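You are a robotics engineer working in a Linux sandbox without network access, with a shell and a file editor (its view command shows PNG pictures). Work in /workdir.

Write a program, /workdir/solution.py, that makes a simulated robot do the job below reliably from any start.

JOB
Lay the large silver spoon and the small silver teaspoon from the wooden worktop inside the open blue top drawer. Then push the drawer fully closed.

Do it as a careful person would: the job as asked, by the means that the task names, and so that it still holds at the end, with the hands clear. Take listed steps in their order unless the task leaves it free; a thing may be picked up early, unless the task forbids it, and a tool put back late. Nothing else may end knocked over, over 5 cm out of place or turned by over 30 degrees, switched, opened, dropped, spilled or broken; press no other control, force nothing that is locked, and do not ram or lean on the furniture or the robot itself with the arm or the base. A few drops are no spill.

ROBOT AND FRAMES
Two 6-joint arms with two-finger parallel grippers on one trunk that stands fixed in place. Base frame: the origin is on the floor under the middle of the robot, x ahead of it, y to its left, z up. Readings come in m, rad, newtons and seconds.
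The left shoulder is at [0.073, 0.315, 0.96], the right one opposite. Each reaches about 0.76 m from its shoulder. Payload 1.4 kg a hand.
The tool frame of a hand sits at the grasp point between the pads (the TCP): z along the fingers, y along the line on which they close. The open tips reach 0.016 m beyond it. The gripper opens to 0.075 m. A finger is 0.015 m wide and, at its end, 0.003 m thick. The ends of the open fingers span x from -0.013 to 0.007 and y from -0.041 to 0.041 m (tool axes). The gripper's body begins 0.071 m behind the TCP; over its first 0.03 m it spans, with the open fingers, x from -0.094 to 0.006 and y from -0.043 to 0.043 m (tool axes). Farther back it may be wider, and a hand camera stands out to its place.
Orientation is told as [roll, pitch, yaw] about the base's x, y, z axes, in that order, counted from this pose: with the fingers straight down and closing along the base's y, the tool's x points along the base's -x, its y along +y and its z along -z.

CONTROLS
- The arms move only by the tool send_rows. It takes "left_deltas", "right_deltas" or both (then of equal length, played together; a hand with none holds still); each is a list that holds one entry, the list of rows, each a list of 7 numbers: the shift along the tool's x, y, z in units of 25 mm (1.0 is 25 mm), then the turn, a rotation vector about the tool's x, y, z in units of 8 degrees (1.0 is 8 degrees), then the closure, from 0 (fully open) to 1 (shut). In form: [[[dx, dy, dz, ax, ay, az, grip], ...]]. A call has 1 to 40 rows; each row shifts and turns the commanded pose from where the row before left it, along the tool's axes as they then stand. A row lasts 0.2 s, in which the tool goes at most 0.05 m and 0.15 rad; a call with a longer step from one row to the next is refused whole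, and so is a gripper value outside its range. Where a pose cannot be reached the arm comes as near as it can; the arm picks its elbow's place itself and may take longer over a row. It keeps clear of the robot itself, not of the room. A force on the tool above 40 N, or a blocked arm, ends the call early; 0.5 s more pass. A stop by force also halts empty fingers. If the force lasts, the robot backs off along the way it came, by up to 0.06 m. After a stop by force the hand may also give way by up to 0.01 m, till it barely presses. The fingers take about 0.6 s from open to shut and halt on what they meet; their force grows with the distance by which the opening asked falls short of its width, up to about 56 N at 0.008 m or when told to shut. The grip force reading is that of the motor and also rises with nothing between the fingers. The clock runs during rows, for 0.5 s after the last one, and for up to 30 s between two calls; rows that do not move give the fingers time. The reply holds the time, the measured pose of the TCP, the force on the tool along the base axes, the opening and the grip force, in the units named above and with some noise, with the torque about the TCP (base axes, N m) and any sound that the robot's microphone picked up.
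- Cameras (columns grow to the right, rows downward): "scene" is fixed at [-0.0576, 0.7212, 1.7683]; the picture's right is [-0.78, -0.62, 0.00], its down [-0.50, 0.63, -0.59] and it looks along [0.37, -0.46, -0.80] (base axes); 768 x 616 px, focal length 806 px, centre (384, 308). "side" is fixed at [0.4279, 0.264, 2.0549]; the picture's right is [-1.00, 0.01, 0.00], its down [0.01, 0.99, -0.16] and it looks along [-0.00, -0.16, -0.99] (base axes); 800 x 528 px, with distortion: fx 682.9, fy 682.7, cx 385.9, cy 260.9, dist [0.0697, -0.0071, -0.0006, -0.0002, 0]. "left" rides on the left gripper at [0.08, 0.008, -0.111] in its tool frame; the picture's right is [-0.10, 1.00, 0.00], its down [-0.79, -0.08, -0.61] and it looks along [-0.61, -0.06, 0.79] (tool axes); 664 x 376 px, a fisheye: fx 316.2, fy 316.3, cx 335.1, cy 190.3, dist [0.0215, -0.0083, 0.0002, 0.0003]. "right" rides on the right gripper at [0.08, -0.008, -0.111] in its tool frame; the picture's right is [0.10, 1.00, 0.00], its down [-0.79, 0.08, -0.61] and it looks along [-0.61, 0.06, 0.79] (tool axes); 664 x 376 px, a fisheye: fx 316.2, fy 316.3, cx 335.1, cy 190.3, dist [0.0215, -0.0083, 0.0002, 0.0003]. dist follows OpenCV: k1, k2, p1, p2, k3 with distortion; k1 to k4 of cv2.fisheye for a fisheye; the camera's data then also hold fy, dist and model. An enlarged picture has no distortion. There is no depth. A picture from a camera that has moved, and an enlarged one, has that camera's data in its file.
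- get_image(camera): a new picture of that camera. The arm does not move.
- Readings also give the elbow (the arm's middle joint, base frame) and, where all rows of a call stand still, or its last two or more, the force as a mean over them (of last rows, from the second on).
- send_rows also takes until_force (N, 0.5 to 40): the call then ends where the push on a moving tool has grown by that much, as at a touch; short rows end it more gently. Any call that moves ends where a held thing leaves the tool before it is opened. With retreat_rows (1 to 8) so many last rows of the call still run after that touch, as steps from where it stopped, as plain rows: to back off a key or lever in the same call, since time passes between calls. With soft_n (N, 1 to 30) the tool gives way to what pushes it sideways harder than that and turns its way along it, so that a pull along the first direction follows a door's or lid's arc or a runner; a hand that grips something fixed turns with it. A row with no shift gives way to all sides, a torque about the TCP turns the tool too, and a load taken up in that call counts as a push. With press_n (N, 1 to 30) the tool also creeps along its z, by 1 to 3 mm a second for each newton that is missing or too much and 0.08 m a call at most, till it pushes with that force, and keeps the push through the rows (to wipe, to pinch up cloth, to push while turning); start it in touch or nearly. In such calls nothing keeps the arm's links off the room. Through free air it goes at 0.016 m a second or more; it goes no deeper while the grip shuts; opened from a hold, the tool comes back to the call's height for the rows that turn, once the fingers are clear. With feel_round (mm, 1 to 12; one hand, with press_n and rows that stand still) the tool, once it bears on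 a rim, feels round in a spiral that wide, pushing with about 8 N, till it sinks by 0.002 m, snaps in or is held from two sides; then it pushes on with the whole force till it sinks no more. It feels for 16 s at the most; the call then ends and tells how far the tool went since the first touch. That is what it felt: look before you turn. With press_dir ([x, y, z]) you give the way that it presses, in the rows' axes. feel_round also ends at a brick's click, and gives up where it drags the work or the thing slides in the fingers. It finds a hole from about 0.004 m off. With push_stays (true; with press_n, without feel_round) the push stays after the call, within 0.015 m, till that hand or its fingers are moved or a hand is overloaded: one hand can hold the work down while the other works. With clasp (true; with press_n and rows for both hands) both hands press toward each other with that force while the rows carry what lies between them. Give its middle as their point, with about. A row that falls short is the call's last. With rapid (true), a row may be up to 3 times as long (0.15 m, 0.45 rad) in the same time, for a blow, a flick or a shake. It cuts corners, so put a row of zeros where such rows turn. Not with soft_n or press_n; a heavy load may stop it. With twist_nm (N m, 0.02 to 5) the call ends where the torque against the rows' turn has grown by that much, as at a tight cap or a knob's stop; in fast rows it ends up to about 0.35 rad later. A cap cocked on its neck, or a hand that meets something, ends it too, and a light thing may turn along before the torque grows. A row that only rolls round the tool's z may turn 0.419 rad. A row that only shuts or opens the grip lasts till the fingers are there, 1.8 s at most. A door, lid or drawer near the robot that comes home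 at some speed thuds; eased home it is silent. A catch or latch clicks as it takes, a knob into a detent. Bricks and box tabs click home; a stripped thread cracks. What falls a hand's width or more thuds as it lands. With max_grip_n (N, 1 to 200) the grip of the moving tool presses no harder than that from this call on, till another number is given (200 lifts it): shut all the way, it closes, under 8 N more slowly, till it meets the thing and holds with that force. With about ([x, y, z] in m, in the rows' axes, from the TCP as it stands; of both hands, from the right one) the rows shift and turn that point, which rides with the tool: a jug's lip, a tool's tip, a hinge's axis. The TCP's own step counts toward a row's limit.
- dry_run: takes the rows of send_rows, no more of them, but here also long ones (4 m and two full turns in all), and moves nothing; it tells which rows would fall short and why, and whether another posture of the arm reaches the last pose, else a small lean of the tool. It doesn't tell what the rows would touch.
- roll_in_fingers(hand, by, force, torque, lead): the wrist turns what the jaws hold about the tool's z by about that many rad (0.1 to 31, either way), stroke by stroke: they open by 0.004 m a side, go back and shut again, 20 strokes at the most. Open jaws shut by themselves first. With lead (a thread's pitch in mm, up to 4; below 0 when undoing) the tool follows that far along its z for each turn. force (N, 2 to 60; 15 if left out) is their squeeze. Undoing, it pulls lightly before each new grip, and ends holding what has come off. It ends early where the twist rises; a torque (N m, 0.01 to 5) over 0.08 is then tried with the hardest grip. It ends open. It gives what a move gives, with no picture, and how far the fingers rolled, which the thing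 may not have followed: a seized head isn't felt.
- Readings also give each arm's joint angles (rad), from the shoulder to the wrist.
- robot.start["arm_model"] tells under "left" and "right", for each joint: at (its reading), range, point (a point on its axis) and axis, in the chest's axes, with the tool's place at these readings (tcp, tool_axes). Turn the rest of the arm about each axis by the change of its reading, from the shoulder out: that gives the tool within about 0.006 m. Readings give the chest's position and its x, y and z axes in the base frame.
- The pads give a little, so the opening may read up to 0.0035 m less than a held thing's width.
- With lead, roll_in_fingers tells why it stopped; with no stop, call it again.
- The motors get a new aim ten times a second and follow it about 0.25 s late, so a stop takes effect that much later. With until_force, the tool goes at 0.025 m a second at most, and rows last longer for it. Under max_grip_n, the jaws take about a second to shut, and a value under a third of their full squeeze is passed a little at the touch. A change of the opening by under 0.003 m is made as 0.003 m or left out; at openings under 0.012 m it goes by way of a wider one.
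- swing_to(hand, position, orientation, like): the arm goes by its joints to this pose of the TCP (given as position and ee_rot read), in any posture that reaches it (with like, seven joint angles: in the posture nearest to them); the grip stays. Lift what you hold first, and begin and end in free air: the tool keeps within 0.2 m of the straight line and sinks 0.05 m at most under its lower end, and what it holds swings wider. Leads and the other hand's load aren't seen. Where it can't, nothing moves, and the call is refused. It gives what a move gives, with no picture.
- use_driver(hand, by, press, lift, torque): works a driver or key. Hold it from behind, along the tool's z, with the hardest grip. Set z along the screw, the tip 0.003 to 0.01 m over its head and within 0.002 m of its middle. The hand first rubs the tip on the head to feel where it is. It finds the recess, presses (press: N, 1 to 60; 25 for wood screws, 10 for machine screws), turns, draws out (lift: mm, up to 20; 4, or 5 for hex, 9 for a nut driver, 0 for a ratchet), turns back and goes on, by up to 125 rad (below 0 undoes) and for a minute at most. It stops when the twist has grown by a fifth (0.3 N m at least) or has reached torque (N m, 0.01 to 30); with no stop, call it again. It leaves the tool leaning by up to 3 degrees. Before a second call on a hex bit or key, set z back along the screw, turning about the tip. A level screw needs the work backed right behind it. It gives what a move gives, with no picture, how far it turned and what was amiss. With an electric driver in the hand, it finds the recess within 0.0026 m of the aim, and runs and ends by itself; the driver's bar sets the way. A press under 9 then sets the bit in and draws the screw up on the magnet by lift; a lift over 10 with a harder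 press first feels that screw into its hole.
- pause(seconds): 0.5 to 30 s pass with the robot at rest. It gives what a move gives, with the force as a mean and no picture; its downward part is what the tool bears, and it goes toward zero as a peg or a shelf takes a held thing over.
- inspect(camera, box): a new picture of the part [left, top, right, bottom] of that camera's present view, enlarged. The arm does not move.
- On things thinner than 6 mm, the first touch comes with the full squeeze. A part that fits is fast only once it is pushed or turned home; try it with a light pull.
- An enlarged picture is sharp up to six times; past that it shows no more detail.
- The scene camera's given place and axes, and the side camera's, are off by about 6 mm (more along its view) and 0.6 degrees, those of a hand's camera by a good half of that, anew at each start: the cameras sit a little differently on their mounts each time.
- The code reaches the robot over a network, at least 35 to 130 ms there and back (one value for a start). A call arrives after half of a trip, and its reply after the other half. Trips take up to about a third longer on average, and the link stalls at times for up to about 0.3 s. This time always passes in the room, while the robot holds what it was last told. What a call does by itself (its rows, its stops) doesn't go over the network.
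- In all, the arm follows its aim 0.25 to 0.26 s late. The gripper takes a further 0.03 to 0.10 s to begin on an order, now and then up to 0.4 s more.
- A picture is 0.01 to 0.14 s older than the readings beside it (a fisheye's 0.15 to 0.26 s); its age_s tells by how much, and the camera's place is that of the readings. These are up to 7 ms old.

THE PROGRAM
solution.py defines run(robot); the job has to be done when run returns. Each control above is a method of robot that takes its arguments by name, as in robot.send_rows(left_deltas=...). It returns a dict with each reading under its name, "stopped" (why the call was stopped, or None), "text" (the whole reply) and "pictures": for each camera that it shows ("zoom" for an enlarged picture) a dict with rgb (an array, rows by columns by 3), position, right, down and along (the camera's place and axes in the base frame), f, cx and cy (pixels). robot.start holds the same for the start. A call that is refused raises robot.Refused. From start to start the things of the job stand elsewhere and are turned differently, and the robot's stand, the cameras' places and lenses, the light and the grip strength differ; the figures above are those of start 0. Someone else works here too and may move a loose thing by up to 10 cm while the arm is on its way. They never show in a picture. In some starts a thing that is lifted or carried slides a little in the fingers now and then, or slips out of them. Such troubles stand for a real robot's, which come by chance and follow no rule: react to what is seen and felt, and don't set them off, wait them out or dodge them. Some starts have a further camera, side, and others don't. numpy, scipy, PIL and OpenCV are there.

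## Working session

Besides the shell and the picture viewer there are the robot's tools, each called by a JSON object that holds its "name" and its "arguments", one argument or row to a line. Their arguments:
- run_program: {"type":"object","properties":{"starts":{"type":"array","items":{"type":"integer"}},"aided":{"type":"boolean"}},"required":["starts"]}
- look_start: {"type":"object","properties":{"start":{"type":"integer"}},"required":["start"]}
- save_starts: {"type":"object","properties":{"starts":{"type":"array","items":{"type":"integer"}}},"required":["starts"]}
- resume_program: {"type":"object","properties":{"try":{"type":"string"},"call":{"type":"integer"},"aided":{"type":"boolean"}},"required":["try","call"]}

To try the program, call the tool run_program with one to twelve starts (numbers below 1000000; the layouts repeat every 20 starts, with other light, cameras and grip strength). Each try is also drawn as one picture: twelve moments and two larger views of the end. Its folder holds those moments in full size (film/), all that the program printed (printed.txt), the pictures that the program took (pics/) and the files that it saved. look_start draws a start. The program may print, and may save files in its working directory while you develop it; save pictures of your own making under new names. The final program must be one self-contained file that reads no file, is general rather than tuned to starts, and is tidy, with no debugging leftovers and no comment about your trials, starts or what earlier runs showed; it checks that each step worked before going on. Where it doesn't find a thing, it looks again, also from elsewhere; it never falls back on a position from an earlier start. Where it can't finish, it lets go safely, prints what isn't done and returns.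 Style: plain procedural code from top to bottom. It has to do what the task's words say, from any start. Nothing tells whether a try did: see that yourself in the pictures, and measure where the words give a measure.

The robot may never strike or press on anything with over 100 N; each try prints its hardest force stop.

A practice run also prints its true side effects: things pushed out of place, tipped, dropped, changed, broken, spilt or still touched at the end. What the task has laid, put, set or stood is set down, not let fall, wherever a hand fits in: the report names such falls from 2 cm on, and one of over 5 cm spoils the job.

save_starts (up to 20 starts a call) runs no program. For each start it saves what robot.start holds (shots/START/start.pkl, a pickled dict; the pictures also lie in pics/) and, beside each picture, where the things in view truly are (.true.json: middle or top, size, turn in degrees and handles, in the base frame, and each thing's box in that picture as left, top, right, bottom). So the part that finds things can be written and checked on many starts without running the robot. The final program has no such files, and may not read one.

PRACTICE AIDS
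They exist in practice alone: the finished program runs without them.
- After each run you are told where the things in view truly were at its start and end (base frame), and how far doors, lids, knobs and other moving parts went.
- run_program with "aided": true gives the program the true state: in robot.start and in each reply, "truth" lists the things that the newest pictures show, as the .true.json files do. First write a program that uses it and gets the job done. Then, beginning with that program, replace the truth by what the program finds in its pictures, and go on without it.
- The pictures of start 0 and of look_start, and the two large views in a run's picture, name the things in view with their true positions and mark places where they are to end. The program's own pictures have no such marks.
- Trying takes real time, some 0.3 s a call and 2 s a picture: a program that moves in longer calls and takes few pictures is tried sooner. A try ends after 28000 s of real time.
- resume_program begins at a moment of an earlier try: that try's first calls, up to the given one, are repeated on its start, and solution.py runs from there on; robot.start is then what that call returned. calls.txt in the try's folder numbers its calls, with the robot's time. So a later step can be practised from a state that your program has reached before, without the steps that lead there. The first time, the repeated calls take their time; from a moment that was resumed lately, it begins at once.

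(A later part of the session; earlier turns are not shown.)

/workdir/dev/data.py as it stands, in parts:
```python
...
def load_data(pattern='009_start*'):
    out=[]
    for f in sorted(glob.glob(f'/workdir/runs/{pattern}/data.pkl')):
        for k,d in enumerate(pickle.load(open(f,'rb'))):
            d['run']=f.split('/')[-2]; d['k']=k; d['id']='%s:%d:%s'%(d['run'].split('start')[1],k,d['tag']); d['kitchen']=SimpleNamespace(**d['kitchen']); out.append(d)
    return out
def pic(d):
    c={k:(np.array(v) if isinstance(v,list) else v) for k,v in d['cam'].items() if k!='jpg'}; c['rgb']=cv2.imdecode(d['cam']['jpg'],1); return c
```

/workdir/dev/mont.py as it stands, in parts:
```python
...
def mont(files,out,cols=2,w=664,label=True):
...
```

```bash
cd /workdir/dev; cat parts/30_arm.py parts/35_handcam.py
```

```text
# ---------------------------------------------------------------- the arm's geometry

ARM_BASE = np.array([0.06, 0.30, 0.96])
SHOULDER_OUT, UPPER_ARM, FOREARM, FOREARM_KINK, WRIST_LINK = 0.02, 0.264, 0.2523, 0.2402, 0.074
WRIST_TO_TCP = np.array([0.044, 0.0, 0.1662])
JOINT_LOW = np.array([-2.583, -1.536, 0.035, -1.536, 0.035, -2.059])
JOINT_HIGH = np.array([3.019, 2.059, 3.054, 1.536, 3.107, 2.059])
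TOOL_DOWN = np.diag([-1.0, 1.0, -1.0])
FINGER_TIP = np.array([0.0, 0.0, 0.016])
FULL_OPENING = 0.075
TRUNK_BOX = np.array([[[-0.08, -0.45, 0.82], [0.17, 0.45, 0.87]]])


def tool_rotation(heading, lean, roll=0.0):
    """Tool axes (columns) with the fingers leaning from straight down towards the heading."""
    angles = np.stack(np.broadcast_arrays(heading, roll, -np.asarray(lean)), -1)
    turn = Rotation.from_euler("ZXY", angles.reshape(-1, 3)).as_matrix()
    return turn.reshape(angles.shape[:-1] + (3, 3)) @ TOOL_DOWN


def level(heading):
    return np.stack([np.cos(heading), np.sin(heading), np.zeros_like(heading)], -1)


def joints_for(position, rotation):
    """Joint angles for tool poses, and whether each lies well within the arm's range."""
    x, y, z = np.moveaxis(rotation, -1, 0)
    wrist = position - rotation @ WRIST_TO_TCP - ARM_BASE
    azimuth = np.arctan2(wrist[..., 1], wrist[..., 0])
    out, side = level(azimuth), level(azimuth + np.pi / 2)
    pitch = np.arctan2((z * out).sum(-1), z[..., 2]) % (2 * np.pi)
    radius = np.hypot(wrist[..., 0], wrist[..., 1]) - SHOULDER_OUT - WRIST_LINK * np.sin(pitch)
    height = wrist[..., 2] - WRIST_LINK * np.cos(pitch)
    span = np.hypot(radius, height)
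    bend = np.arccos(np.clip((span ** 2 - UPPER_ARM ** 2 - FOREARM ** 2) / (2 * UPPER_ARM * FOREARM), -1, 1))
    shoulder = np.arctan2(radius, height) - np.arctan2(FOREARM * np.sin(bend), UPPER_ARM + FOREARM * np.cos(bend))
    elbow = bend + FOREARM_KINK
    hinge = np.sin(pitch)[..., None] * UP - np.cos(pitch)[..., None] * out
    joints = np.stack([-azimuth, shoulder, elbow, pitch - shoulder - elbow,
                       np.pi / 2 + np.arcsin(np.clip((z * side).sum(-1), -1, 1)),
                       np.arctan2(-(y * hinge).sum(-1), -(x * hinge).sum(-1))], -1)
    in_range = np.all((joints > JOINT_LOW + 0.06) & (joints < JOINT_HIGH - 0.06), -1)
    return joints, in_range & (span < UPPER_ARM + FOREARM - 0.006) & (np.abs(joints[..., 4] - np.pi / 2) < 1.2)


def arm_pose(joints):
    """Tool position and axes, elbow, wrist and wrist motor for joint angles."""
    turn, shoulder, elbow, pitch, sway, roll = np.moveaxis(joints, -1, 0)
    out, side = level(-turn), level(np.pi / 2 - turn)

    def link(angle):
        return np.sin(angle)[..., None] * out + np.cos(angle)[..., None] * UP

    elbow_at = ARM_BASE + SHOULDER_OUT * out + UPPER_ARM * link(shoulder)
    wrist_at = elbow_at + FOREARM * link(shoulder + elbow - FOREARM_KINK)
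    hand, hinge = link(shoulder + elbow + pitch), link(shoulder + elbow + pitch - np.pi / 2)
    sway, roll = sway[..., None], roll[..., None]
    z, y = np.sin(sway) * hand - np.cos(sway) * side, np.sin(sway) * side + np.cos(sway) * hand
    rotation = np.stack([-np.cos(roll) * hinge - np.sin(roll) * y, np.cos(roll) * y - np.sin(roll) * hinge, z], -1)
    centre = wrist_at + WRIST_LINK * hand
    return centre + rotation @ WRIST_TO_TCP, rotation, elbow_at, wrist_at, centre + 0.06 * hinge


def arm_balls(joints, opening):
    """Centres and radii of balls that cover the arm, all but the last 3 cm of the fingers."""
    position, rotation, elbow, wrist, motor = arm_pose(joints)
    finger = [(-0.035, 0.004, -0.028, 0.012), (-0.008, 0.004, -0.04, 0.012), (-0.055, 0.008, -0.048, 0.014),
              (-0.076, 0.010, -0.066, 0.014), (-0.03, 0.012, -0.062, 0.014)]
    hand = [(x, side * (opening / 2 + y), z, radius) for x, y, z, radius in finger for side in (-1, 1)]
    hand += [(x, y, -0.086, 0.016) for x in (-0.08, -0.044, -0.008) for y in (-0.034, 0.034)]
    hand += [(-0.044, 0, -0.12, 0.033), (-0.044, 0, -0.166, 0.035),
             (0.04, 0.005, -0.121, 0.008), (0.088, 0.009, -0.121, 0.015)]
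    hand = np.array(hand)
    links = [motor] + [wrist + share * (elbow - wrist) for share in (0, 0.25, 0.5, 0.75, 1)]
    centres = np.concatenate([position[..., None, :] + hand[:, :3] @ np.swapaxes(rotation, -1, -2),
                              np.stack(links, -2)], -2)
    return centres, np.concatenate([hand[:, 3], np.full(len(links), 0.042)])


def box_distance(points, boxes):
    """Distance from each point to the nearest box; negative inside."""
    nearest = np.inf
    for low, high in boxes:
        beyond = np.maximum(low - points, points - high)
        distance = np.linalg.norm(np.maximum(beyond, 0), axis=-1) + np.minimum(beyond.max(-1), 0)
        nearest = np.minimum(nearest, distance)
    return nearest


def clearance(kitchen, joints, opening, front=None):
    """Least distance between the arm and the furniture (but for the drawer's floor), wall or trunk."""
    centres, radii = arm_balls(joints, opening)
    room = [[[-2.0, SHUT_V, 0.0], [0.35, 0.62, WORKTOP_UNDER_Z]], [[0.35, -2.0, 0.0], [1.0, 1.0, 3.0]]]
    boxes = np.vstack([furniture(kitchen.front if front is None else front)[:-1], room])
    distance = np.minimum(box_distance(to_kitchen(kitchen, centres), boxes), box_distance(centres, TRUNK_BOX))
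    return (distance - radii).min(-1)


def segment_distance(points, start, end):
    run = end - start
    share = np.clip(((points - start) * run).sum(-1) / (run * run).sum(-1), 0, 1)
    return np.linalg.norm(points - start - share[..., None] * run, axis=-1)


# ---------------------------------------------------------------- moving

def tool_pose(reading):
    rotation = Rotation.from_euler("xyz", reading["left_ee_rot"]).as_matrix() @ TOOL_DOWN
    return np.array(reading["left_position"]), rotation


def make_arm(robot):
    """The left arm: its newest reading and the pose and closure that it was last told."""
    position, rotation = tool_pose(robot.start)
    return SimpleNamespace(robot=robot, reading=robot.start, position=position, rotation=rotation, grip=0.0)


def send(arm, rows):
    """Play rows. If the robot ends them early, go on from where it stands and return False."""
    for first in range(0, len(rows), 40):
        arm.reading = arm.robot.send_rows(left_deltas=[rows[first:first + 40]])
        if arm.reading["stopped"]:
            arm.position, arm.rotation = tool_pose(arm.reading)
            return False
    return True


def follow(arm, poses, speed=0.15, rest=0):
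    """Go through tool poses in straight lines, then stand for some rows."""
    rows = []
    for position, rotation in poses:
        shift, turn = position - arm.position, Rotation.from_matrix(arm.rotation.T @ rotation).as_rotvec()
        count = max(1, int(np.ceil(max(np.linalg.norm(shift) / (0.2 * speed), np.linalg.norm(turn) / 0.12))))
        for index in range(count):
            axes = arm.rotation @ Rotation.from_rotvec(turn * index / count).as_matrix()
            rows.append([*(shift @ axes / count / 0.025).tolist(), *(np.degrees(turn) / count / 8).tolist(), arm.grip])
        arm.position, arm.rotation = np.array(position), rotation
    return send(arm, rows + [[0.0] * 6 + [arm.grip]] * rest)


def shift(arm, offset, speed=0.1, rest=0):
    return follow(arm, [(arm.position + offset, arm.rotation)], speed, rest)


def set_opening(arm, opening):
    arm.grip = float(np.clip(1 - opening / FULL_OPENING, 0, 1))
    return follow(arm, [], rest=3)


def joint_line(start, end):
    count = max(2, int(np.ceil(np.abs(end - start).max() / 0.07)) + 1)
    return np.linspace(start, end, count)[1:]


def folded(azimuth):
    """Joint angles with the hand drawn in high above the trunk."""
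    return np.array([-azimuth, -0.35, 1.75, 1.25, np.pi / 2, 0.0])


def travel(arm, kitchen, goal):
    """Go to joint angles through free air, folding the arm on the way if need be."""
    start = joints_for(arm.position, arm.rotation)[0]
    routes = [[start, goal], [start, folded(-start[0]), goal], [start, folded(-goal[0]), goal],
              [start, folded(-start[0]), folded(-goal[0]), goal]]
    paths = [np.vstack([joint_line(a, b) for a, b in zip(route, route[1:])]) for route in routes]

    def room(path):
        position, rotation = arm_pose(path)[:2]
        tips = box_distance(to_kitchen(kitchen, position + rotation @ FINGER_TIP), furniture(kitchen.front))
        return round(min(clearance(kitchen, path, FULL_OPENING).min(), tips.min() - 0.01, 0.04), 2)

    return follow(arm, zip(*arm_pose(max(paths, key=room))[:2]), speed=0.22, rest=1)


def lower_to_touch(arm, deepest):
    """Lower the tool until it stays behind its command; False if nothing bears it down to z = deepest."""
    while True:
        before = tool_pose(arm.reading)[0][2]
        if not shift(arm, -0.01 * UP, speed=0.025):
            return False
        height = tool_pose(arm.reading)[0][2]
        if height - arm.position[2] > 0.008 and before - height < 0.004:
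            return True
        if height < deepest:
            return False



# ---------------------------------------------------------------- the hand's camera

def hand_mask(cam, position, rotation, opening):
    """1 where the picture shows the room, 0 where the hand or the lens's rim hides it."""
    height, width = cam["rgb"].shape[:2]
    columns, rows = np.meshgrid(np.arange(width) - cam["cx"], np.arange(height) - cam["cy"])
    mask = (np.hypot(columns, rows) < 1.06 * cam["f"]).astype(np.uint8)
    finger = np.array([[0.006, -0.001, 0.017], [0.006, 0.004, 0.017], [0.006, -0.001, -0.07], [0.006, 0.012, -0.03],
                       [0.006, 0.025, -0.058], [0.006, 0.015, -0.072], [-0.09, -0.001, -0.07]])
    parts = [(finger + [0, opening / 2, 0]) * [1, side, 1] for side in (-1, 1)]
    parts.append([[x, y, z] for x in (0.006, -0.09) for y in (-0.043, 0.043) for z in (-0.064, -0.13)])
    for part in parts:
        outline = cv2.convexHull(project(cam, position + np.array(part) @ rotation.T).astype(np.int32))
        cv2.fillConvexPoly(mask, outline, 0)
    return cv2.erode(mask, np.ones((5, 5), np.uint8))


def sight_lines(cam, pixels):
    """Unit vectors along which the hand's camera sees pixels."""
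    matrix = np.array([[cam["f"], 0, cam["cx"]], [0, cam["fy"], cam["cy"]], [0, 0, 1]])
    flat = cv2.fisheye.undistortPoints(np.float64(pixels).reshape(-1, 1, 2), matrix, np.float64(cam["dist"]))
    lines = np.insert(flat.reshape(-1, 2), 2, 1, axis=1) @ camera_axes(cam)
    return (lines / np.linalg.norm(lines, axis=1)[:, None]).reshape(np.shape(pixels)[:-1] + (3,))


def wrist_error(cam, kitchen):
    """The turn from the hand's read orientation to its true one: it makes the straight
    lines of the picture run along the kitchen's axes."""
    grey = (60 * log_colour(cam["rgb"], 0.5).mean(2) - 140).clip(0, 255).astype(np.uint8)
    found = cv2.createLineSegmentDetector(quant=1.0).detect(grey)[0]
    ends = np.zeros((0, 2, 2)) if found is None else found.reshape(-1, 2, 2)
    x, y = ends.mean(1).astype(int).T
    ends = ends[(np.linalg.norm(ends[:, 0] - ends[:, 1], axis=1) > 12) & (cam["mask"][y, x] > 0)]
    first, last = np.moveaxis(sight_lines(cam, ends), 1, 0)
    length = np.linalg.norm(first - last, axis=1)
    normal, middle = np.cross(first, last) / length[:, None], (first + last) / 2

    def cost(turn, spread):
        axes = Rotation.from_rotvec(-turn).apply(kitchen.axes)
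        miss = (normal @ axes.T) ** 2 / (1.05 - (middle @ axes.T) ** 2)
        width = spread ** 2 + (0.001 / length) ** 2
        return 0.05 * (turn @ turn) / 0.07 ** 2 - (length * np.exp(-miss.min(1) / (2 * width))).sum()

    turn = np.zeros(3)
    for spread in (0.06, 0.03, 0.012):
        turn = minimize(cost, turn, args=(spread,)).x
    return Rotation.from_rotvec(turn).as_matrix(), -cost(turn, spread)


def turned_camera(cam, turn, pivot):
    """The camera as it stands after a turn about a point."""
    axes = {name: turn @ cam[name] for name in ("right", "down", "along")}
    return {**cam, **axes, "position": pivot + turn @ (cam["position"] - pivot)}
```

```bash
cd /workdir/dev; cat parts/50_plan.py footer_log.py footer_data.py data.py
```

```text
# ---------------------------------------------------------------- planning

GRIP_POINT = np.array([0.0, 0.0, 0.008])      # where a handle lies between the pads, in tool axes
GRASP_OPENING = 0.03
LOOKS = ((0.12, 0.11), (0.06, 0.075), (0.0, 0.045))     # (back, up) from the grasp, in order


def combinations(*values):
    return [grid.ravel() for grid in np.meshgrid(*values, indexing="ij")]


def resting_position(point, rotation, floor):
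    """The TCP's position with the grip point over a point and the fingertips on a level floor."""
    position = point - rotation @ GRIP_POINT
    position[..., 2] = floor - np.minimum(rotation @ [0.007, 0, 0.016], rotation @ [-0.013, 0, 0.016])[..., 2]
    return position


def spoon_ends(spoon):
    half = level(spoon.yaw) * spoon.length / 2
    return spoon.centre - half, spoon.centre + half


def plan_grasp(kitchen, spoon, others):
    """The best way to take a spoon by its handle, or None if the arm has none."""
    along, flip, skew, lean = combinations(np.arange(-0.36, 0.03, 0.048), [0, np.pi],
                                           np.radians(np.arange(-36, 37, 6)), np.radians(np.arange(10, 53, 2)))
    heading = spoon.yaw + flip + skew
    rotation = tool_rotation(heading, lean)
    position = resting_position(spoon.centre + np.outer(along * spoon.length, level(spoon.yaw)), rotation, spoon.floor)
    joints, possible = joints_for(position, rotation)
    for back, up in LOOKS:
        possible &= joints_for(position - back * level(heading) + up * UP, rotation)[1]
    cost = (((along + 0.1) / 0.15) ** 2 + (np.degrees(skew) / 12) ** 2 + ((np.degrees(lean) - 26) / 13) ** 2
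            + ((joints[:, 4] - np.pi / 2) / 0.6) ** 2)
    possible &= clearance(kitchen, joints, GRASP_OPENING) > 0.006
    if not possible.any():
        return None
    best = np.argmin(np.where(possible, cost, np.inf))
    return SimpleNamespace(along=along[best], flip=flip[best], skew=skew[best], lean=lean[best], cost=cost[best])


def plan_place(kitchen, spoon, grasp, laid):
    """Where on the drawer's floor to lay a held spoon: the tool's position and heading, and the spoon there."""
    u, v, turn = combinations(np.arange(-0.2, 0.11, 0.02), np.arange(kitchen.front + 0.08, -0.05, 0.01),
                              np.radians(np.arange(-90, 91, 10)))
    centre = to_base(kitchen, np.stack([u, v, np.full_like(u, DRAWER_FLOOR_Z)], -1))
    heading = kitchen.yaw + turn
    rotation = tool_rotation(heading, grasp.lean)
    position = resting_position(centre + grasp.along * spoon.length * level(heading - grasp.flip), rotation, DRAWER_FLOOR_Z)
    joints, possible = joints_for(position, rotation)
    raised, reached = joints_for(position + 0.06 * UP, rotation)
    half = spoon.length / 2 * np.abs(level(turn))
    room = np.min([INSIDE_HALF - np.abs(u) - half[:, 0] - 0.02, -v - half[:, 1] - 0.01,
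                   v - half[:, 1] - kitchen.front - 0.045,
                   clearance(kitchen, joints, GRASP_OPENING), clearance(kitchen, raised, GRASP_OPENING)], 0)
    for other in laid:
        line = centre[:, None] + np.linspace(-0.5, 0.5, 9)[:, None] * spoon.length * level(heading)[:, None]
        room = np.minimum(room, segment_distance(line, *spoon_ends(other)).min(1) - 0.02)
    merit = np.minimum(room, 0.045) - 0.01 * np.abs(turn) - 0.02 * np.abs(u + 0.06) + 0.03 * v
    best = np.argmax(np.where(possible & reached, merit, -np.inf))
    if not (possible[best] and reached[best]) or room[best] < 0.01:
        return None
    there = SimpleNamespace(**{**vars(spoon), "centre": centre[best], "yaw": heading[best] - grasp.flip, "floor": DRAWER_FLOOR_Z})
    return SimpleNamespace(position=position[best], heading=heading[best], spoon=there, room=room[best])


def leaning_pose(position, heading, lean):
    """The pose at a position with the least extra lean that the arm needs to get there."""
    rotations = tool_rotation(heading, lean + np.radians(np.arange(0, 40, 2)))
    return position, rotations[np.argmax(joints_for(position, rotations)[1])]


def plan_push(kitchen):
    """Fingertip points on the drawer's face from before it to shut, with a tool rotation for each.

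    The hand starts steep, where the trunk is near, and flattens to pass under the worktop."""
    turn, lean, twist = combinations(np.radians(np.arange(-70, 71, 10)), np.radians(np.arange(20, 91, 10)),
                                     np.radians(np.arange(-90, 91, 22.5)))
    rotation = (tool_rotation(kitchen.yaw + np.pi / 2 + turn, lean)
                @ Rotation.from_rotvec(np.outer(twist, UP)).as_matrix())
    askew = np.arccos(np.clip(rotation[:, :, 2] @ kitchen.axes[1], -1, 1))
    fronts = np.linspace(kitchen.front, SHUT_V, max(2, int((SHUT_V - kitchen.front) / 0.04) + 1))
    plans = []
    for u in (-0.23, -0.19, -0.15, 0.15):
        tips = to_base(kitchen, [[u, v, 0.785] for v in fronts])
        total, stages, links = 0.0, [], []
        for index, (front, tip) in enumerate(zip(fronts, tips)):
            position = tip - rotation @ FINGER_TIP
            joints, possible = joints_for(position, rotation)
            room = clearance(kitchen, joints, 0.0, front)
            extras = {0: [-0.05 * kitchen.axes[1] + up * UP for up in (0.0, 0.05, 0.11)],
                      len(fronts) - 1: [0.025 * kitchen.axes[1]]}
            for extra in extras.get(index, []):
                extra_joints, reached = joints_for(position + extra, rotation)
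                possible &= reached
                if index == 0:
                    room = np.minimum(room, clearance(kitchen, extra_joints, 0.0))
            kept = np.flatnonzero(possible & (room > 0.005))
            if not len(kept):
                break
            wanted = 0.04 if front > -0.03 else 0.025
            cost = ((np.maximum(wanted - room, 0) / 0.008) ** 2 + (askew / 0.7) ** 2 * (3 if front > -0.03 else 1))[kept]
            if stages:
                steps = total + 6 * ((joints[kept, None] - stages[-1][1]) ** 2).sum(-1)
                links.append(steps.argmin(1))
                cost += steps.min(1)
            total = cost
            stages.append((kept, joints[kept]))
        else:
            chosen = [total.argmin()]
            for link in links[::-1]:
                chosen.insert(0, link[chosen[0]])
            plans.append((total.min(), tips, [rotation[kept[i]] for (kept, _), i in zip(stages, chosen)]))
    return min(plans, key=lambda plan: plan[0])[1:] if plans else None


# ---- development only: logging proxy
import pickle, sys as _sys
np.set_printoptions(precision=4, suppress=True, linewidth=200)
LOG = []
_F = open('trace.txt', 'w'); _print = print
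def note(*a): _print(*a, file=_F, flush=True)
def print(*a): note(*a); _print(*a)
class Proxy:
    def __init__(self, robot):
        self._r = robot; self.start = robot.start; self.Refused = robot.Refused; self.n = 0; self.last = robot.start; self.truth = {}
        self._t(robot.start)
    def _t(self, r):
        for t in r.get('truth', []) or []: self.truth[t['name']] = t
    def __getattr__(self, name):
        f = getattr(self._r, name)
        def call(**kw):
            r = f(**kw); self.n += 1; self._t(r)
            fr = _sys._getframe(1); who = []
            while fr and len(who) < 6 and fr.f_code.co_name != 'run':
                who.append(fr.f_code.co_name); fr = fr.f_back
            if 'left_position' in r: self.last = r
            LOG.append(dict(n=self.n, call=name, who=who, kw={k: v for k, v in kw.items() if 'deltas' not in k},
                            r={k: v for k, v in r.items() if k not in ('pictures', 'right_deltas')}, last={k: v for k, v in self.last.items() if k.startswith('left') or k == 't'},
                            cams={c: {k: v for k, v in p.items() if k != 'rgb'} for c, p in r.get('pictures', {}).items()}))
            if 'left_position' in r:
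                extra = [l for l in r['text'].split('\n') if not l.startswith(('left', 'right', 'chest', 't:'))]
                note('  #%d %s t%.0f p%s F%s o%.4f g%.0f %s' % (self.n, '<'.join(w for w in who if w not in ('send', 'follow'))[:44], r['t'], r['left_position'], r['left_contact_force'], r['left_opening'], r['left_grasp_force'], ' '.join(extra)[:230]))
            else:
                note('  #%d %s %s' % (self.n, name, kw))
            return r
        return call
def true_kitchen(T):
    t = T['top shake counter drawer']; v = -np.array(t['axis']); v /= np.linalg.norm(v)
    O = np.array(t['handles'][0]) + (t['now'] - 0.006) * v
    return make_kitchen(O[0], O[1], np.arctan2(-v[0], v[1]), SHUT_V - t['now'])
def true_spoon(t):
    c = np.array(t['centre']); z = WORKTOP_Z if c[2] > 0.85 else DRAWER_FLOOR_Z
    return SimpleNamespace(name=t['name'], centre=np.array([c[0], c[1], z]), yaw=np.radians(t['yaw']), length=t['size'][0], floor=z)
def wrap(fn):
    def run(robot):
        try: fn(Proxy(robot))
        finally: pickle.dump(LOG, open('log.pkl', 'wb'))
    return run
GRIP_POINT = np.array([0.002, 0.0, 0.013])
def plan2(kitchen, spoon):
    G = np.array([(-0.27, 0), (-0.32, 0.5), (-0.22, 0.5), (-0.38, 4), (-0.43, 8), (0.33, 5), (0.39, 8)])
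    k, flip, skew, lean = combinations(np.arange(len(G)), [0, np.pi], np.radians(np.arange(-28, 29, 4)), np.radians(np.arange(14, 55, 2)))
    along = G[k, 0]; heading = spoon.yaw + flip + skew; rotation = tool_rotation(heading, lean)
    position = resting_position(spoon.centre + np.outer(along * spoon.length, level(spoon.yaw)), rotation, spoon.floor)
    joints, possible = joints_for(position, rotation)
    for back, up in L2: possible &= joints_for(position - back * level(heading) + up * UP, rotation)[1]
    d = np.degrees(lean)
    cost = G[k, 1] + (np.degrees(skew) / 8) ** 2 + ((d - 24) / 13) ** 2 + (np.maximum(d - 42, 0) / 2.5) ** 2
    possible &= clearance(kitchen, joints, 0.02) > 0.002
    if not possible.any(): return None
    b = np.argmin(np.where(possible, cost, np.inf))
    return SimpleNamespace(along=along[b], flip=flip[b], skew=skew[b], lean=lean[b], cost=cost[b])
L2 = ((0.10, 0.10), (0.05, 0.055), (0.0, 0.03))
def zoom(robot, c, point, radius):
    cam = robot.start['pictures'][c]; h, w = cam['rgb'].shape[:2]
    x, y = project(cam, point); r = radius * cam['f'] / np.linalg.norm(point - cam['position'])
    box = [int(max(0, x - r)), int(max(0, y - r)), int(min(w, x + r)), int(min(h, y + r))]
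    try: return robot.inspect(camera=c, box=box)['pictures']['zoom']
    except robot.Refused as e: print('refused', e)
def aided(robot):
    arm = make_arm(robot); T = robot.truth; kitchen = true_kitchen(T); D = []
    def keep(tag, cam=None, **kw):
        if cam is None: cam = robot.get_image(camera='left')['pictures']['left']
        cam = dict(cam); cam['jpg'] = cv2.imencode('.png', cam.pop('rgb'))[1]
        D.append(dict(tag=tag, cam=cam, truth={k: dict(v) for k, v in T.items()}, pose=tool_pose(arm.reading), cmd=(arm.position, arm.rotation), opening=arm.reading['left_opening'], joints=arm.reading['left_joint angles'], kitchen=vars(kitchen), **kw))
    shift(arm, UP * max(0.0, 1.0 - arm.position[2]))
    mid = to_base(kitchen, [0, -0.14, 0]) - ARM_BASE
    travel(arm, kitchen, folded(np.arctan2(mid[1], mid[0]))); keep('S1')
    for c in ('scene', 'side'):
        if c in robot.start['pictures']:
            keep(c, robot.get_image(camera=c)['pictures'][c])
            z = zoom(robot, c, to_base(kitchen, [-0.12, 0.1, 0.91]), 0.3)
            if z: keep(c + 'zoom', z)
    for tag, q, least in (('S2', [-0.2, -0.13, 1.10], 15), ('S3', [-0.25, 0.0, 1.06], 15), ('S4', [-0.08, 0.0, 1.06], 15)):
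        p = to_base(kitchen, q); r = p - ARM_BASE
        travel(arm, kitchen, joints_for(*leaning_pose(p, np.arctan2(r[1], r[0]), np.radians(least)))[0]); keep(tag)
    for name in ('spoon', 'teaspoon'):
        for attempt in range(2):
            spoon = true_spoon(T[name]); grasp = plan2(kitchen, spoon); print(name, grasp)
            if grasp is None: break
            heading = spoon.yaw + grasp.flip + grasp.skew; R = tool_rotation(heading, grasp.lean)
            p = resting_position(spoon.centre + grasp.along * spoon.length * level(spoon.yaw), R, spoon.floor)
            for k, (back, up) in enumerate(L2):
                q = p - back * level(heading) + up * UP
                if k == 0: set_opening(arm, 0.075); travel(arm, kitchen, joints_for(q, R)[0])
                else:
                    if k == 2: set_opening(arm, 0.03 if grasp.along < 0 else 0.058)
                    follow(arm, [(q, R)], 0.1, rest=1)
                keep('L%d' % k, name=name, grasp=vars(grasp))
            if np.linalg.norm(true_spoon(T[name]).centre - spoon.centre) > 0.01:
                print('MOVED', name, spoon.centre, T[name]); shift(arm, 0.04 * UP - 0.05 * level(heading)); continue
            ok = lower_to_touch(arm, p[2] - 0.03); print('TOUCH', ok, tool_pose(arm.reading)[0] - p)
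            keep('T', name=name, grasp=vars(grasp))
            shift(arm, 0.06 * UP - 0.02 * level(heading)); shift(arm, 0.04 * UP - 0.05 * level(heading)); break
    pickle.dump(D, open('data.pkl', 'wb'))
run = wrap(aided)
import pickle, glob, cv2, numpy as np
from types import SimpleNamespace
def load_data(pattern='009_start*'):
    out=[]
    for f in sorted(glob.glob(f'/workdir/runs/{pattern}/data.pkl')):
        for k,d in enumerate(pickle.load(open(f,'rb'))):
            d['run']=f.split('/')[-2]; d['k']=k; d['id']='%s:%d:%s'%(d['run'].split('start')[1],k,d['tag']); d['kitchen']=SimpleNamespace(**d['kitchen']); out.append(d)
    return out
def pic(d):
    c={k:(np.array(v) if isinstance(v,list) else v) for k,v in d['cam'].items() if k!='jpg'}; c['rgb']=cv2.imdecode(d['cam']['jpg'],1); return c
```

```bash
cd /workdir/dev; cat footer_aided1.py footer_rake2.py t_man.py mont.py; ls /workdir/runs | tail -40
```

```text
def aided(robot):
    arm = make_arm(robot); T = robot.truth; kitchen = true_kitchen(T)
    def tell(n): t = T[n]; print('   TRUE', n, t['centre'], t['yaw'], t['tilt'], t['foot_top_z'])
    shift(arm, UP * max(0.0, 1.0 - arm.position[2]))
    travel(arm, kitchen, folded(kitchen.yaw - 0.1)); robot.get_image(camera='left'); robot.get_image(camera='scene')
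    laid = []
    for name in ('spoon', 'teaspoon'):
        for attempt in range(3):
            spoon = true_spoon(T[name]); grasp = plan_grasp(kitchen, spoon, [])
            if grasp is None: break
            print(name, grasp)
            heading = spoon.yaw + grasp.flip + grasp.skew; R = tool_rotation(heading, grasp.lean)
            p = resting_position(spoon.centre + grasp.along * spoon.length * level(spoon.yaw), R, spoon.floor)
            set_opening(arm, 0.075)
            for k, (back, up) in enumerate(LOOKS):
                q = p - back * level(heading) + up * UP
                if k == 0: travel(arm, kitchen, joints_for(q, R)[0])
                else: follow(arm, [(q, R)], 0.1, rest=1)
                robot.get_image(camera='left')
            if np.linalg.norm(true_spoon(T[name]).centre - spoon.centre) > 0.01:
                tell(name); shift(arm, 0.03 * UP - 0.05 * level(heading)); continue
            set_opening(arm, GRASP_OPENING)
            shift(arm, -0.02 * UP, 0.05)
            ok = lower_to_touch(arm, p[2] - 0.03)
            print('   touch', ok, 'read-planned', tool_pose(arm.reading)[0] - p, 'cmd', arm.position)
            robot.get_image(camera='left'); tell(name)
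            set_opening(arm, 0.0); tell(name)
            shift(arm, 0.06 * UP, 0.06, rest=1); robot.get_image(camera='left'); tell(name)
            if T[name]['centre'][2] < 0.93: continue
            place = plan_place(kitchen, spoon, grasp, laid)
            Rp = tool_rotation(place.heading, grasp.lean)
            over = leaning_pose(place.position + 0.19 * UP, place.heading, grasp.lean)
            ok = follow(arm, [over], 0.12); robot.get_image(camera='left'); tell(name)
            ok = ok and follow(arm, [(place.position + 0.06 * UP, Rp), (place.position + 0.03 * UP, Rp)], 0.1); robot.get_image(camera='left'); tell(name)
            ok = ok and lower_to_touch(arm, place.position[2] - 0.03)
            print('   touch', ok, 'read-planned', tool_pose(arm.reading)[0] - place.position); tell(name)
            set_opening(arm, GRASP_OPENING); tell(name)
            follow(arm, [(place.position + 0.06 * UP, Rp)], 0.08, rest=1); robot.get_image(camera='left'); tell(name)
            follow(arm, [over], 0.15)
            if T[name]['centre'][2] < 0.8: laid.append(place.spoon); break
    set_opening(arm, 0.0)
    tips, Rs = plan_push(kitchen)
    poses = [(t - R @ FINGER_TIP, R) for t, R in zip(tips, Rs)]
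    p0, R0 = poses[0]; p0 = p0 - 0.05 * kitchen.axes[1]
    travel(arm, kitchen, joints_for(p0 + 0.11 * UP, R0)[0]); robot.get_image(camera='left')
    follow(arm, [(p0, R0)], 0.1)
    def drawer(): print('   drawer', T['top shake counter drawer']['now'], 'tip v', to_kitchen(kitchen, tool_pose(arm.reading)[0] + tool_pose(arm.reading)[1] @ FINGER_TIP), 'lag', (tool_pose(arm.reading)[0] - arm.position) @ kitchen.axes.T)
    for pose in poses[:-1]:
        follow(arm, [pose], 0.06); drawer()
    follow(arm, [(poses[-1][0] - 0.02 * kitchen.axes[1], poses[-1][1])], 0.03); drawer()
    for k in range(7):
        shift(arm, 0.008 * kitchen.axes[1], 0.02); drawer()
    robot.get_image(camera='left')
    shift(arm, -0.1 * kitchen.axes[1]); robot.get_image(camera='left'); robot.get_image(camera='scene'); drawer()
run = wrap(aided)
def aided(robot):
    arm = make_arm(robot); T = robot.truth; 
    shift(arm, UP * max(0.0, 1.0 - arm.position[2])); kitchen = true_kitchen(T)
    def tell(n, w=''): t = T[n]; return '%s %s %s z%.4f' % (t['centre'][:2], t['yaw'], t['tilt'], arm.reading['left_position'][2])
    name = 'spoon'; set_opening(arm, 0.0); first = True
    for twist, along, off in ((-90, -0.38, 0), (-90, -0.38, 0.004), (-90, -0.38, -0.004), (-90, -0.38, -0.008), (-90, -0.38, 0.008), (90, -0.38, 0), (90, -0.38, -0.004), (0, -0.38, 0), (0, -0.38, -0.004)):
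        for again in range(2):
            spoon = true_spoon(T[name]); out = spoon.centre - ARM_BASE
            tip = spoon.centre + along * spoon.length * level(spoon.yaw) + off * level(spoon.yaw + np.pi / 2) + 0.002 * UP
            R = tool_rotation(np.arctan2(out[1], out[0]), np.radians(54 if twist else 46)) @ Rotation.from_rotvec(np.radians(twist) * UP).as_matrix()
            p = tip - R @ FINGER_TIP
            j, ok = joints_for(p + 0.05 * UP, R)
            if not ok: break
            travel(arm, kitchen, j); follow(arm, [(p + 0.03 * UP, R)], 0.05)
            if np.linalg.norm(true_spoon(T[name]).centre - spoon.centre) < 0.01: break
        if not ok: print(twist, 'unreachable'); continue
        a = tell(name); lower_to_touch(arm, p[2] - 0.03); b = tell(name); robot.get_image(camera='left')
        shift(arm, -0.02 * level(spoon.yaw), 0.03, rest=1); c = tell(name)
        print(twist, off, '|', a, '|', b, '|', c)
        shift(arm, 0.02 * level(spoon.yaw), 0.03, rest=1)
        shift(arm, 0.06 * UP, 0.08)
run = wrap(aided)
from sol import *
from data import *
from mont import mont
import sys,time
np.set_printoptions(precision=1,suppress=True,linewidth=220)
D=load_data(); run=None; ims=[]
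for d in D:
    if d['cam'].get('model')!='fisheye': continue
    c=pic(d); p,R=d['pose']; c['mask']=hand_mask(c,p,R,d['opening']); t=time.time()
    E,s=wrist_error(c,d['kitchen']); rv=Rotation.from_matrix(E).as_rotvec()
    if d['run']!=run: run=d['run']; print('\n'+run[-3:],end=' ')
    print(d['tag'],'%.1f,%.1f,%.1f(%.0f)'%(*np.degrees(rv@R),s),end=' ')
    if d['run'].endswith(sys.argv[1]) and len(ims)<12:
        c2=turned_camera(c,E,p); im=c['rgb'][:,:,::-1].copy(); im[c['mask']==0]//=2; im[c['mask']==0]+=np.uint8([60,0,0])
        P=furniture_edges(d['kitchen'].front,to_kitchen(d['kitchen'],c2['position']))[0]
        for q in project(c2,to_base(d['kitchen'],P)): cv2.circle(im,tuple(np.int32(q)),1,(0,0,255),-1)
        for n in('spoon','teaspoon'):
            tt=d['truth'][n]
            for a in(-.5,.5): cv2.circle(im,tuple(np.int32(project(c2,np.array([*tt['centre'][:2],0.913 if a<0 else .921])+a*tt['size'][0]*level(np.radians(tt['yaw']))))),3,(0,255,0),1)
        ims.append(im)
mont(ims,'a.png',3,664); print(time.time()-t)
import cv2,numpy as np,sys
def mont(files,out,cols=2,w=664,label=True):
    ims=[]
    for f in files:
        im=cv2.imread(f) if isinstance(f,str) else f
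        im=cv2.resize(im,(w,int(round(im.shape[0]*w/im.shape[1]))),interpolation=cv2.INTER_AREA)
        if label and isinstance(f,str): cv2.putText(im,f.split('/')[-1][:-4],(5,18),0,0.55,(0,255,0),1)
        ims.append(im)
    rows=[]
    for k in range(0,len(ims),cols):
        r=ims[k:k+cols]; h=max(i.shape[0] for i in r)
        r=[cv2.copyMakeBorder(i,0,h-i.shape[0],0,0,0) for i in r]+[np.zeros((h,w,3),np.uint8)]*(cols-len(r))
        rows.append(np.hstack(r))
    cv2.imwrite(out,np.vstack(rows))
if __name__=='__main__':
    mont(sys.argv[3:],'/workdir/dev/a.png',int(sys.argv[1]),int(sys.argv[2]))
002_start12
003_start3
006_start0
007_start1
007_start2
008_start12
008_start29
008_start43
009_start100
009_start101
009_start102
009_start103
009_start104
009_start105
009_start106
009_start107
009_start108
009_start109
010_start109
011_start112
011_start117
012_start117
```

```bash
cd /workdir/dev; cat footer_rake.py; df -h /workdir | tail -1; du -sh /workdir/runs
```

```text
def plan_rake(kitchen, spoon, alongs):
    k, turn, lean, twist = combinations(np.arange(len(alongs)), np.radians(np.arange(-30, 31, 10)), np.radians(np.arange(30, 70, 2)), np.radians(np.arange(-90, 91, 15)))
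    along = np.array(alongs)[k]
    tip = spoon.centre + np.outer(along * spoon.length, level(spoon.yaw)) + 0.002 * UP
    out = spoon.centre - ARM_BASE
    rotation = tool_rotation(np.arctan2(out[1], out[0]) + turn, lean) @ Rotation.from_rotvec(np.outer(twist, UP)).as_matrix()
    position = tip - rotation @ FINGER_TIP
    pull = -0.1 * kitchen.axes[0]
    joints, possible = joints_for(position, rotation)
    for o in (0.035 * UP, pull, pull + 0.04 * UP): possible &= joints_for(position + o, rotation)[1]
    room = clearance(kitchen, joints, 0.0)
    cost = 3 * k + ((np.degrees(lean) - 30) / 15) ** 2 + (np.degrees(twist) / 60) ** 2 + (np.maximum(0.015 - room, 0) / 0.004) ** 2
    possible &= room > 0.002
    if not possible.any(): return None
    b = np.argmin(np.where(possible, cost, np.inf))
    print('rake', along[b], np.degrees([turn[b], lean[b], twist[b]]).round(), room[b].round(4))
    return position[b], rotation[b], pull
def aided(robot):
    arm = make_arm(robot); T = robot.truth; 
    shift(arm, UP * max(0.0, 1.0 - arm.position[2]))
    robot.get_image(camera='scene'); kitchen = true_kitchen(T)
    def tell(n, w=''): t = T[n]; print('   TRUE', w, n, t['centre'], t['yaw'], t['tilt'], 'z', arm.reading['left_position'][2], 'F', arm.reading['left_contact_force'])
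    name = max(('spoon', 'teaspoon'), key=lambda n: np.linalg.norm(np.array(T[n]['centre']) - ARM_BASE))
    set_opening(arm, 0.0); done = 0
    for attempt in range(4):
        spoon = true_spoon(T[name]); tell(name)
        near_bowl = level(spoon.yaw) @ (spoon.centre - ARM_BASE) < 0
        plan = plan_rake(kitchen, spoon, (0.33, 0.4) if near_bowl else (-0.33, -0.43))
        if plan is None: print('no plan'); break
        p, R, pull = plan
        travel(arm, kitchen, joints_for(p + pull / 2 + 0.07 * UP, R)[0]); robot.get_image(camera='left')
        follow(arm, [(p + 0.035 * UP, R)], 0.1, rest=1); robot.get_image(camera='left')
        if np.linalg.norm(true_spoon(T[name]).centre - spoon.centre) > 0.01: tell(name, 'moved'); shift(arm, pull / 2 + 0.04 * UP); continue
        ok = lower_to_touch(arm, p[2] - 0.03); print('touch', ok, tool_pose(arm.reading)[0] - p); tell(name); robot.get_image(camera='left')
        cam = robot.start['pictures']['scene'] if 'scene' in robot.start.get('pictures', {}) else robot.get_image(camera='scene')['pictures']['scene']
        x, y = project(cam, p); robot.inspect(camera='scene', box=[int(max(0, x - 90)), int(max(0, y - 70)), int(x + 90), int(y + 70)])
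        for k in range(2): shift(arm, pull / 2, 0.04); tell(name, 'drag')
        robot.get_image(camera='left')
        shift(arm, 0.05 * UP, 0.05); tell(name, 'after'); done += 1
        if done == 1: break
run = wrap(aided)
/dev/vda        252G  2.2G   80G   3% /
313M	/workdir/runs
```

```bash
cd /workdir/dev; cat > t_show.py <<'E'
from data import *
from mont import mont
import sys
D=load_data(); tags=sys.argv[1].split(','); 
ims=[]
for d in D:
    if d['tag'] in tags and (len(sys.argv)<5 or d.get('name',sys.argv[4])==sys.argv[4]):
        im=pic(d)['rgb'][:,:,::-1].copy(); cv2.putText(im,d['id'],(5,18),0,0.6,(0,255,0),2); ims.append(im)
mont(ims[:15],'a.png',int(sys.argv[2]),int(sys.argv[3]))
E
python3 t_show.py S3 3 664; cp a.png b.png;  python3 t_show.py scenezoom 4 480
```

```text
(no output)
```

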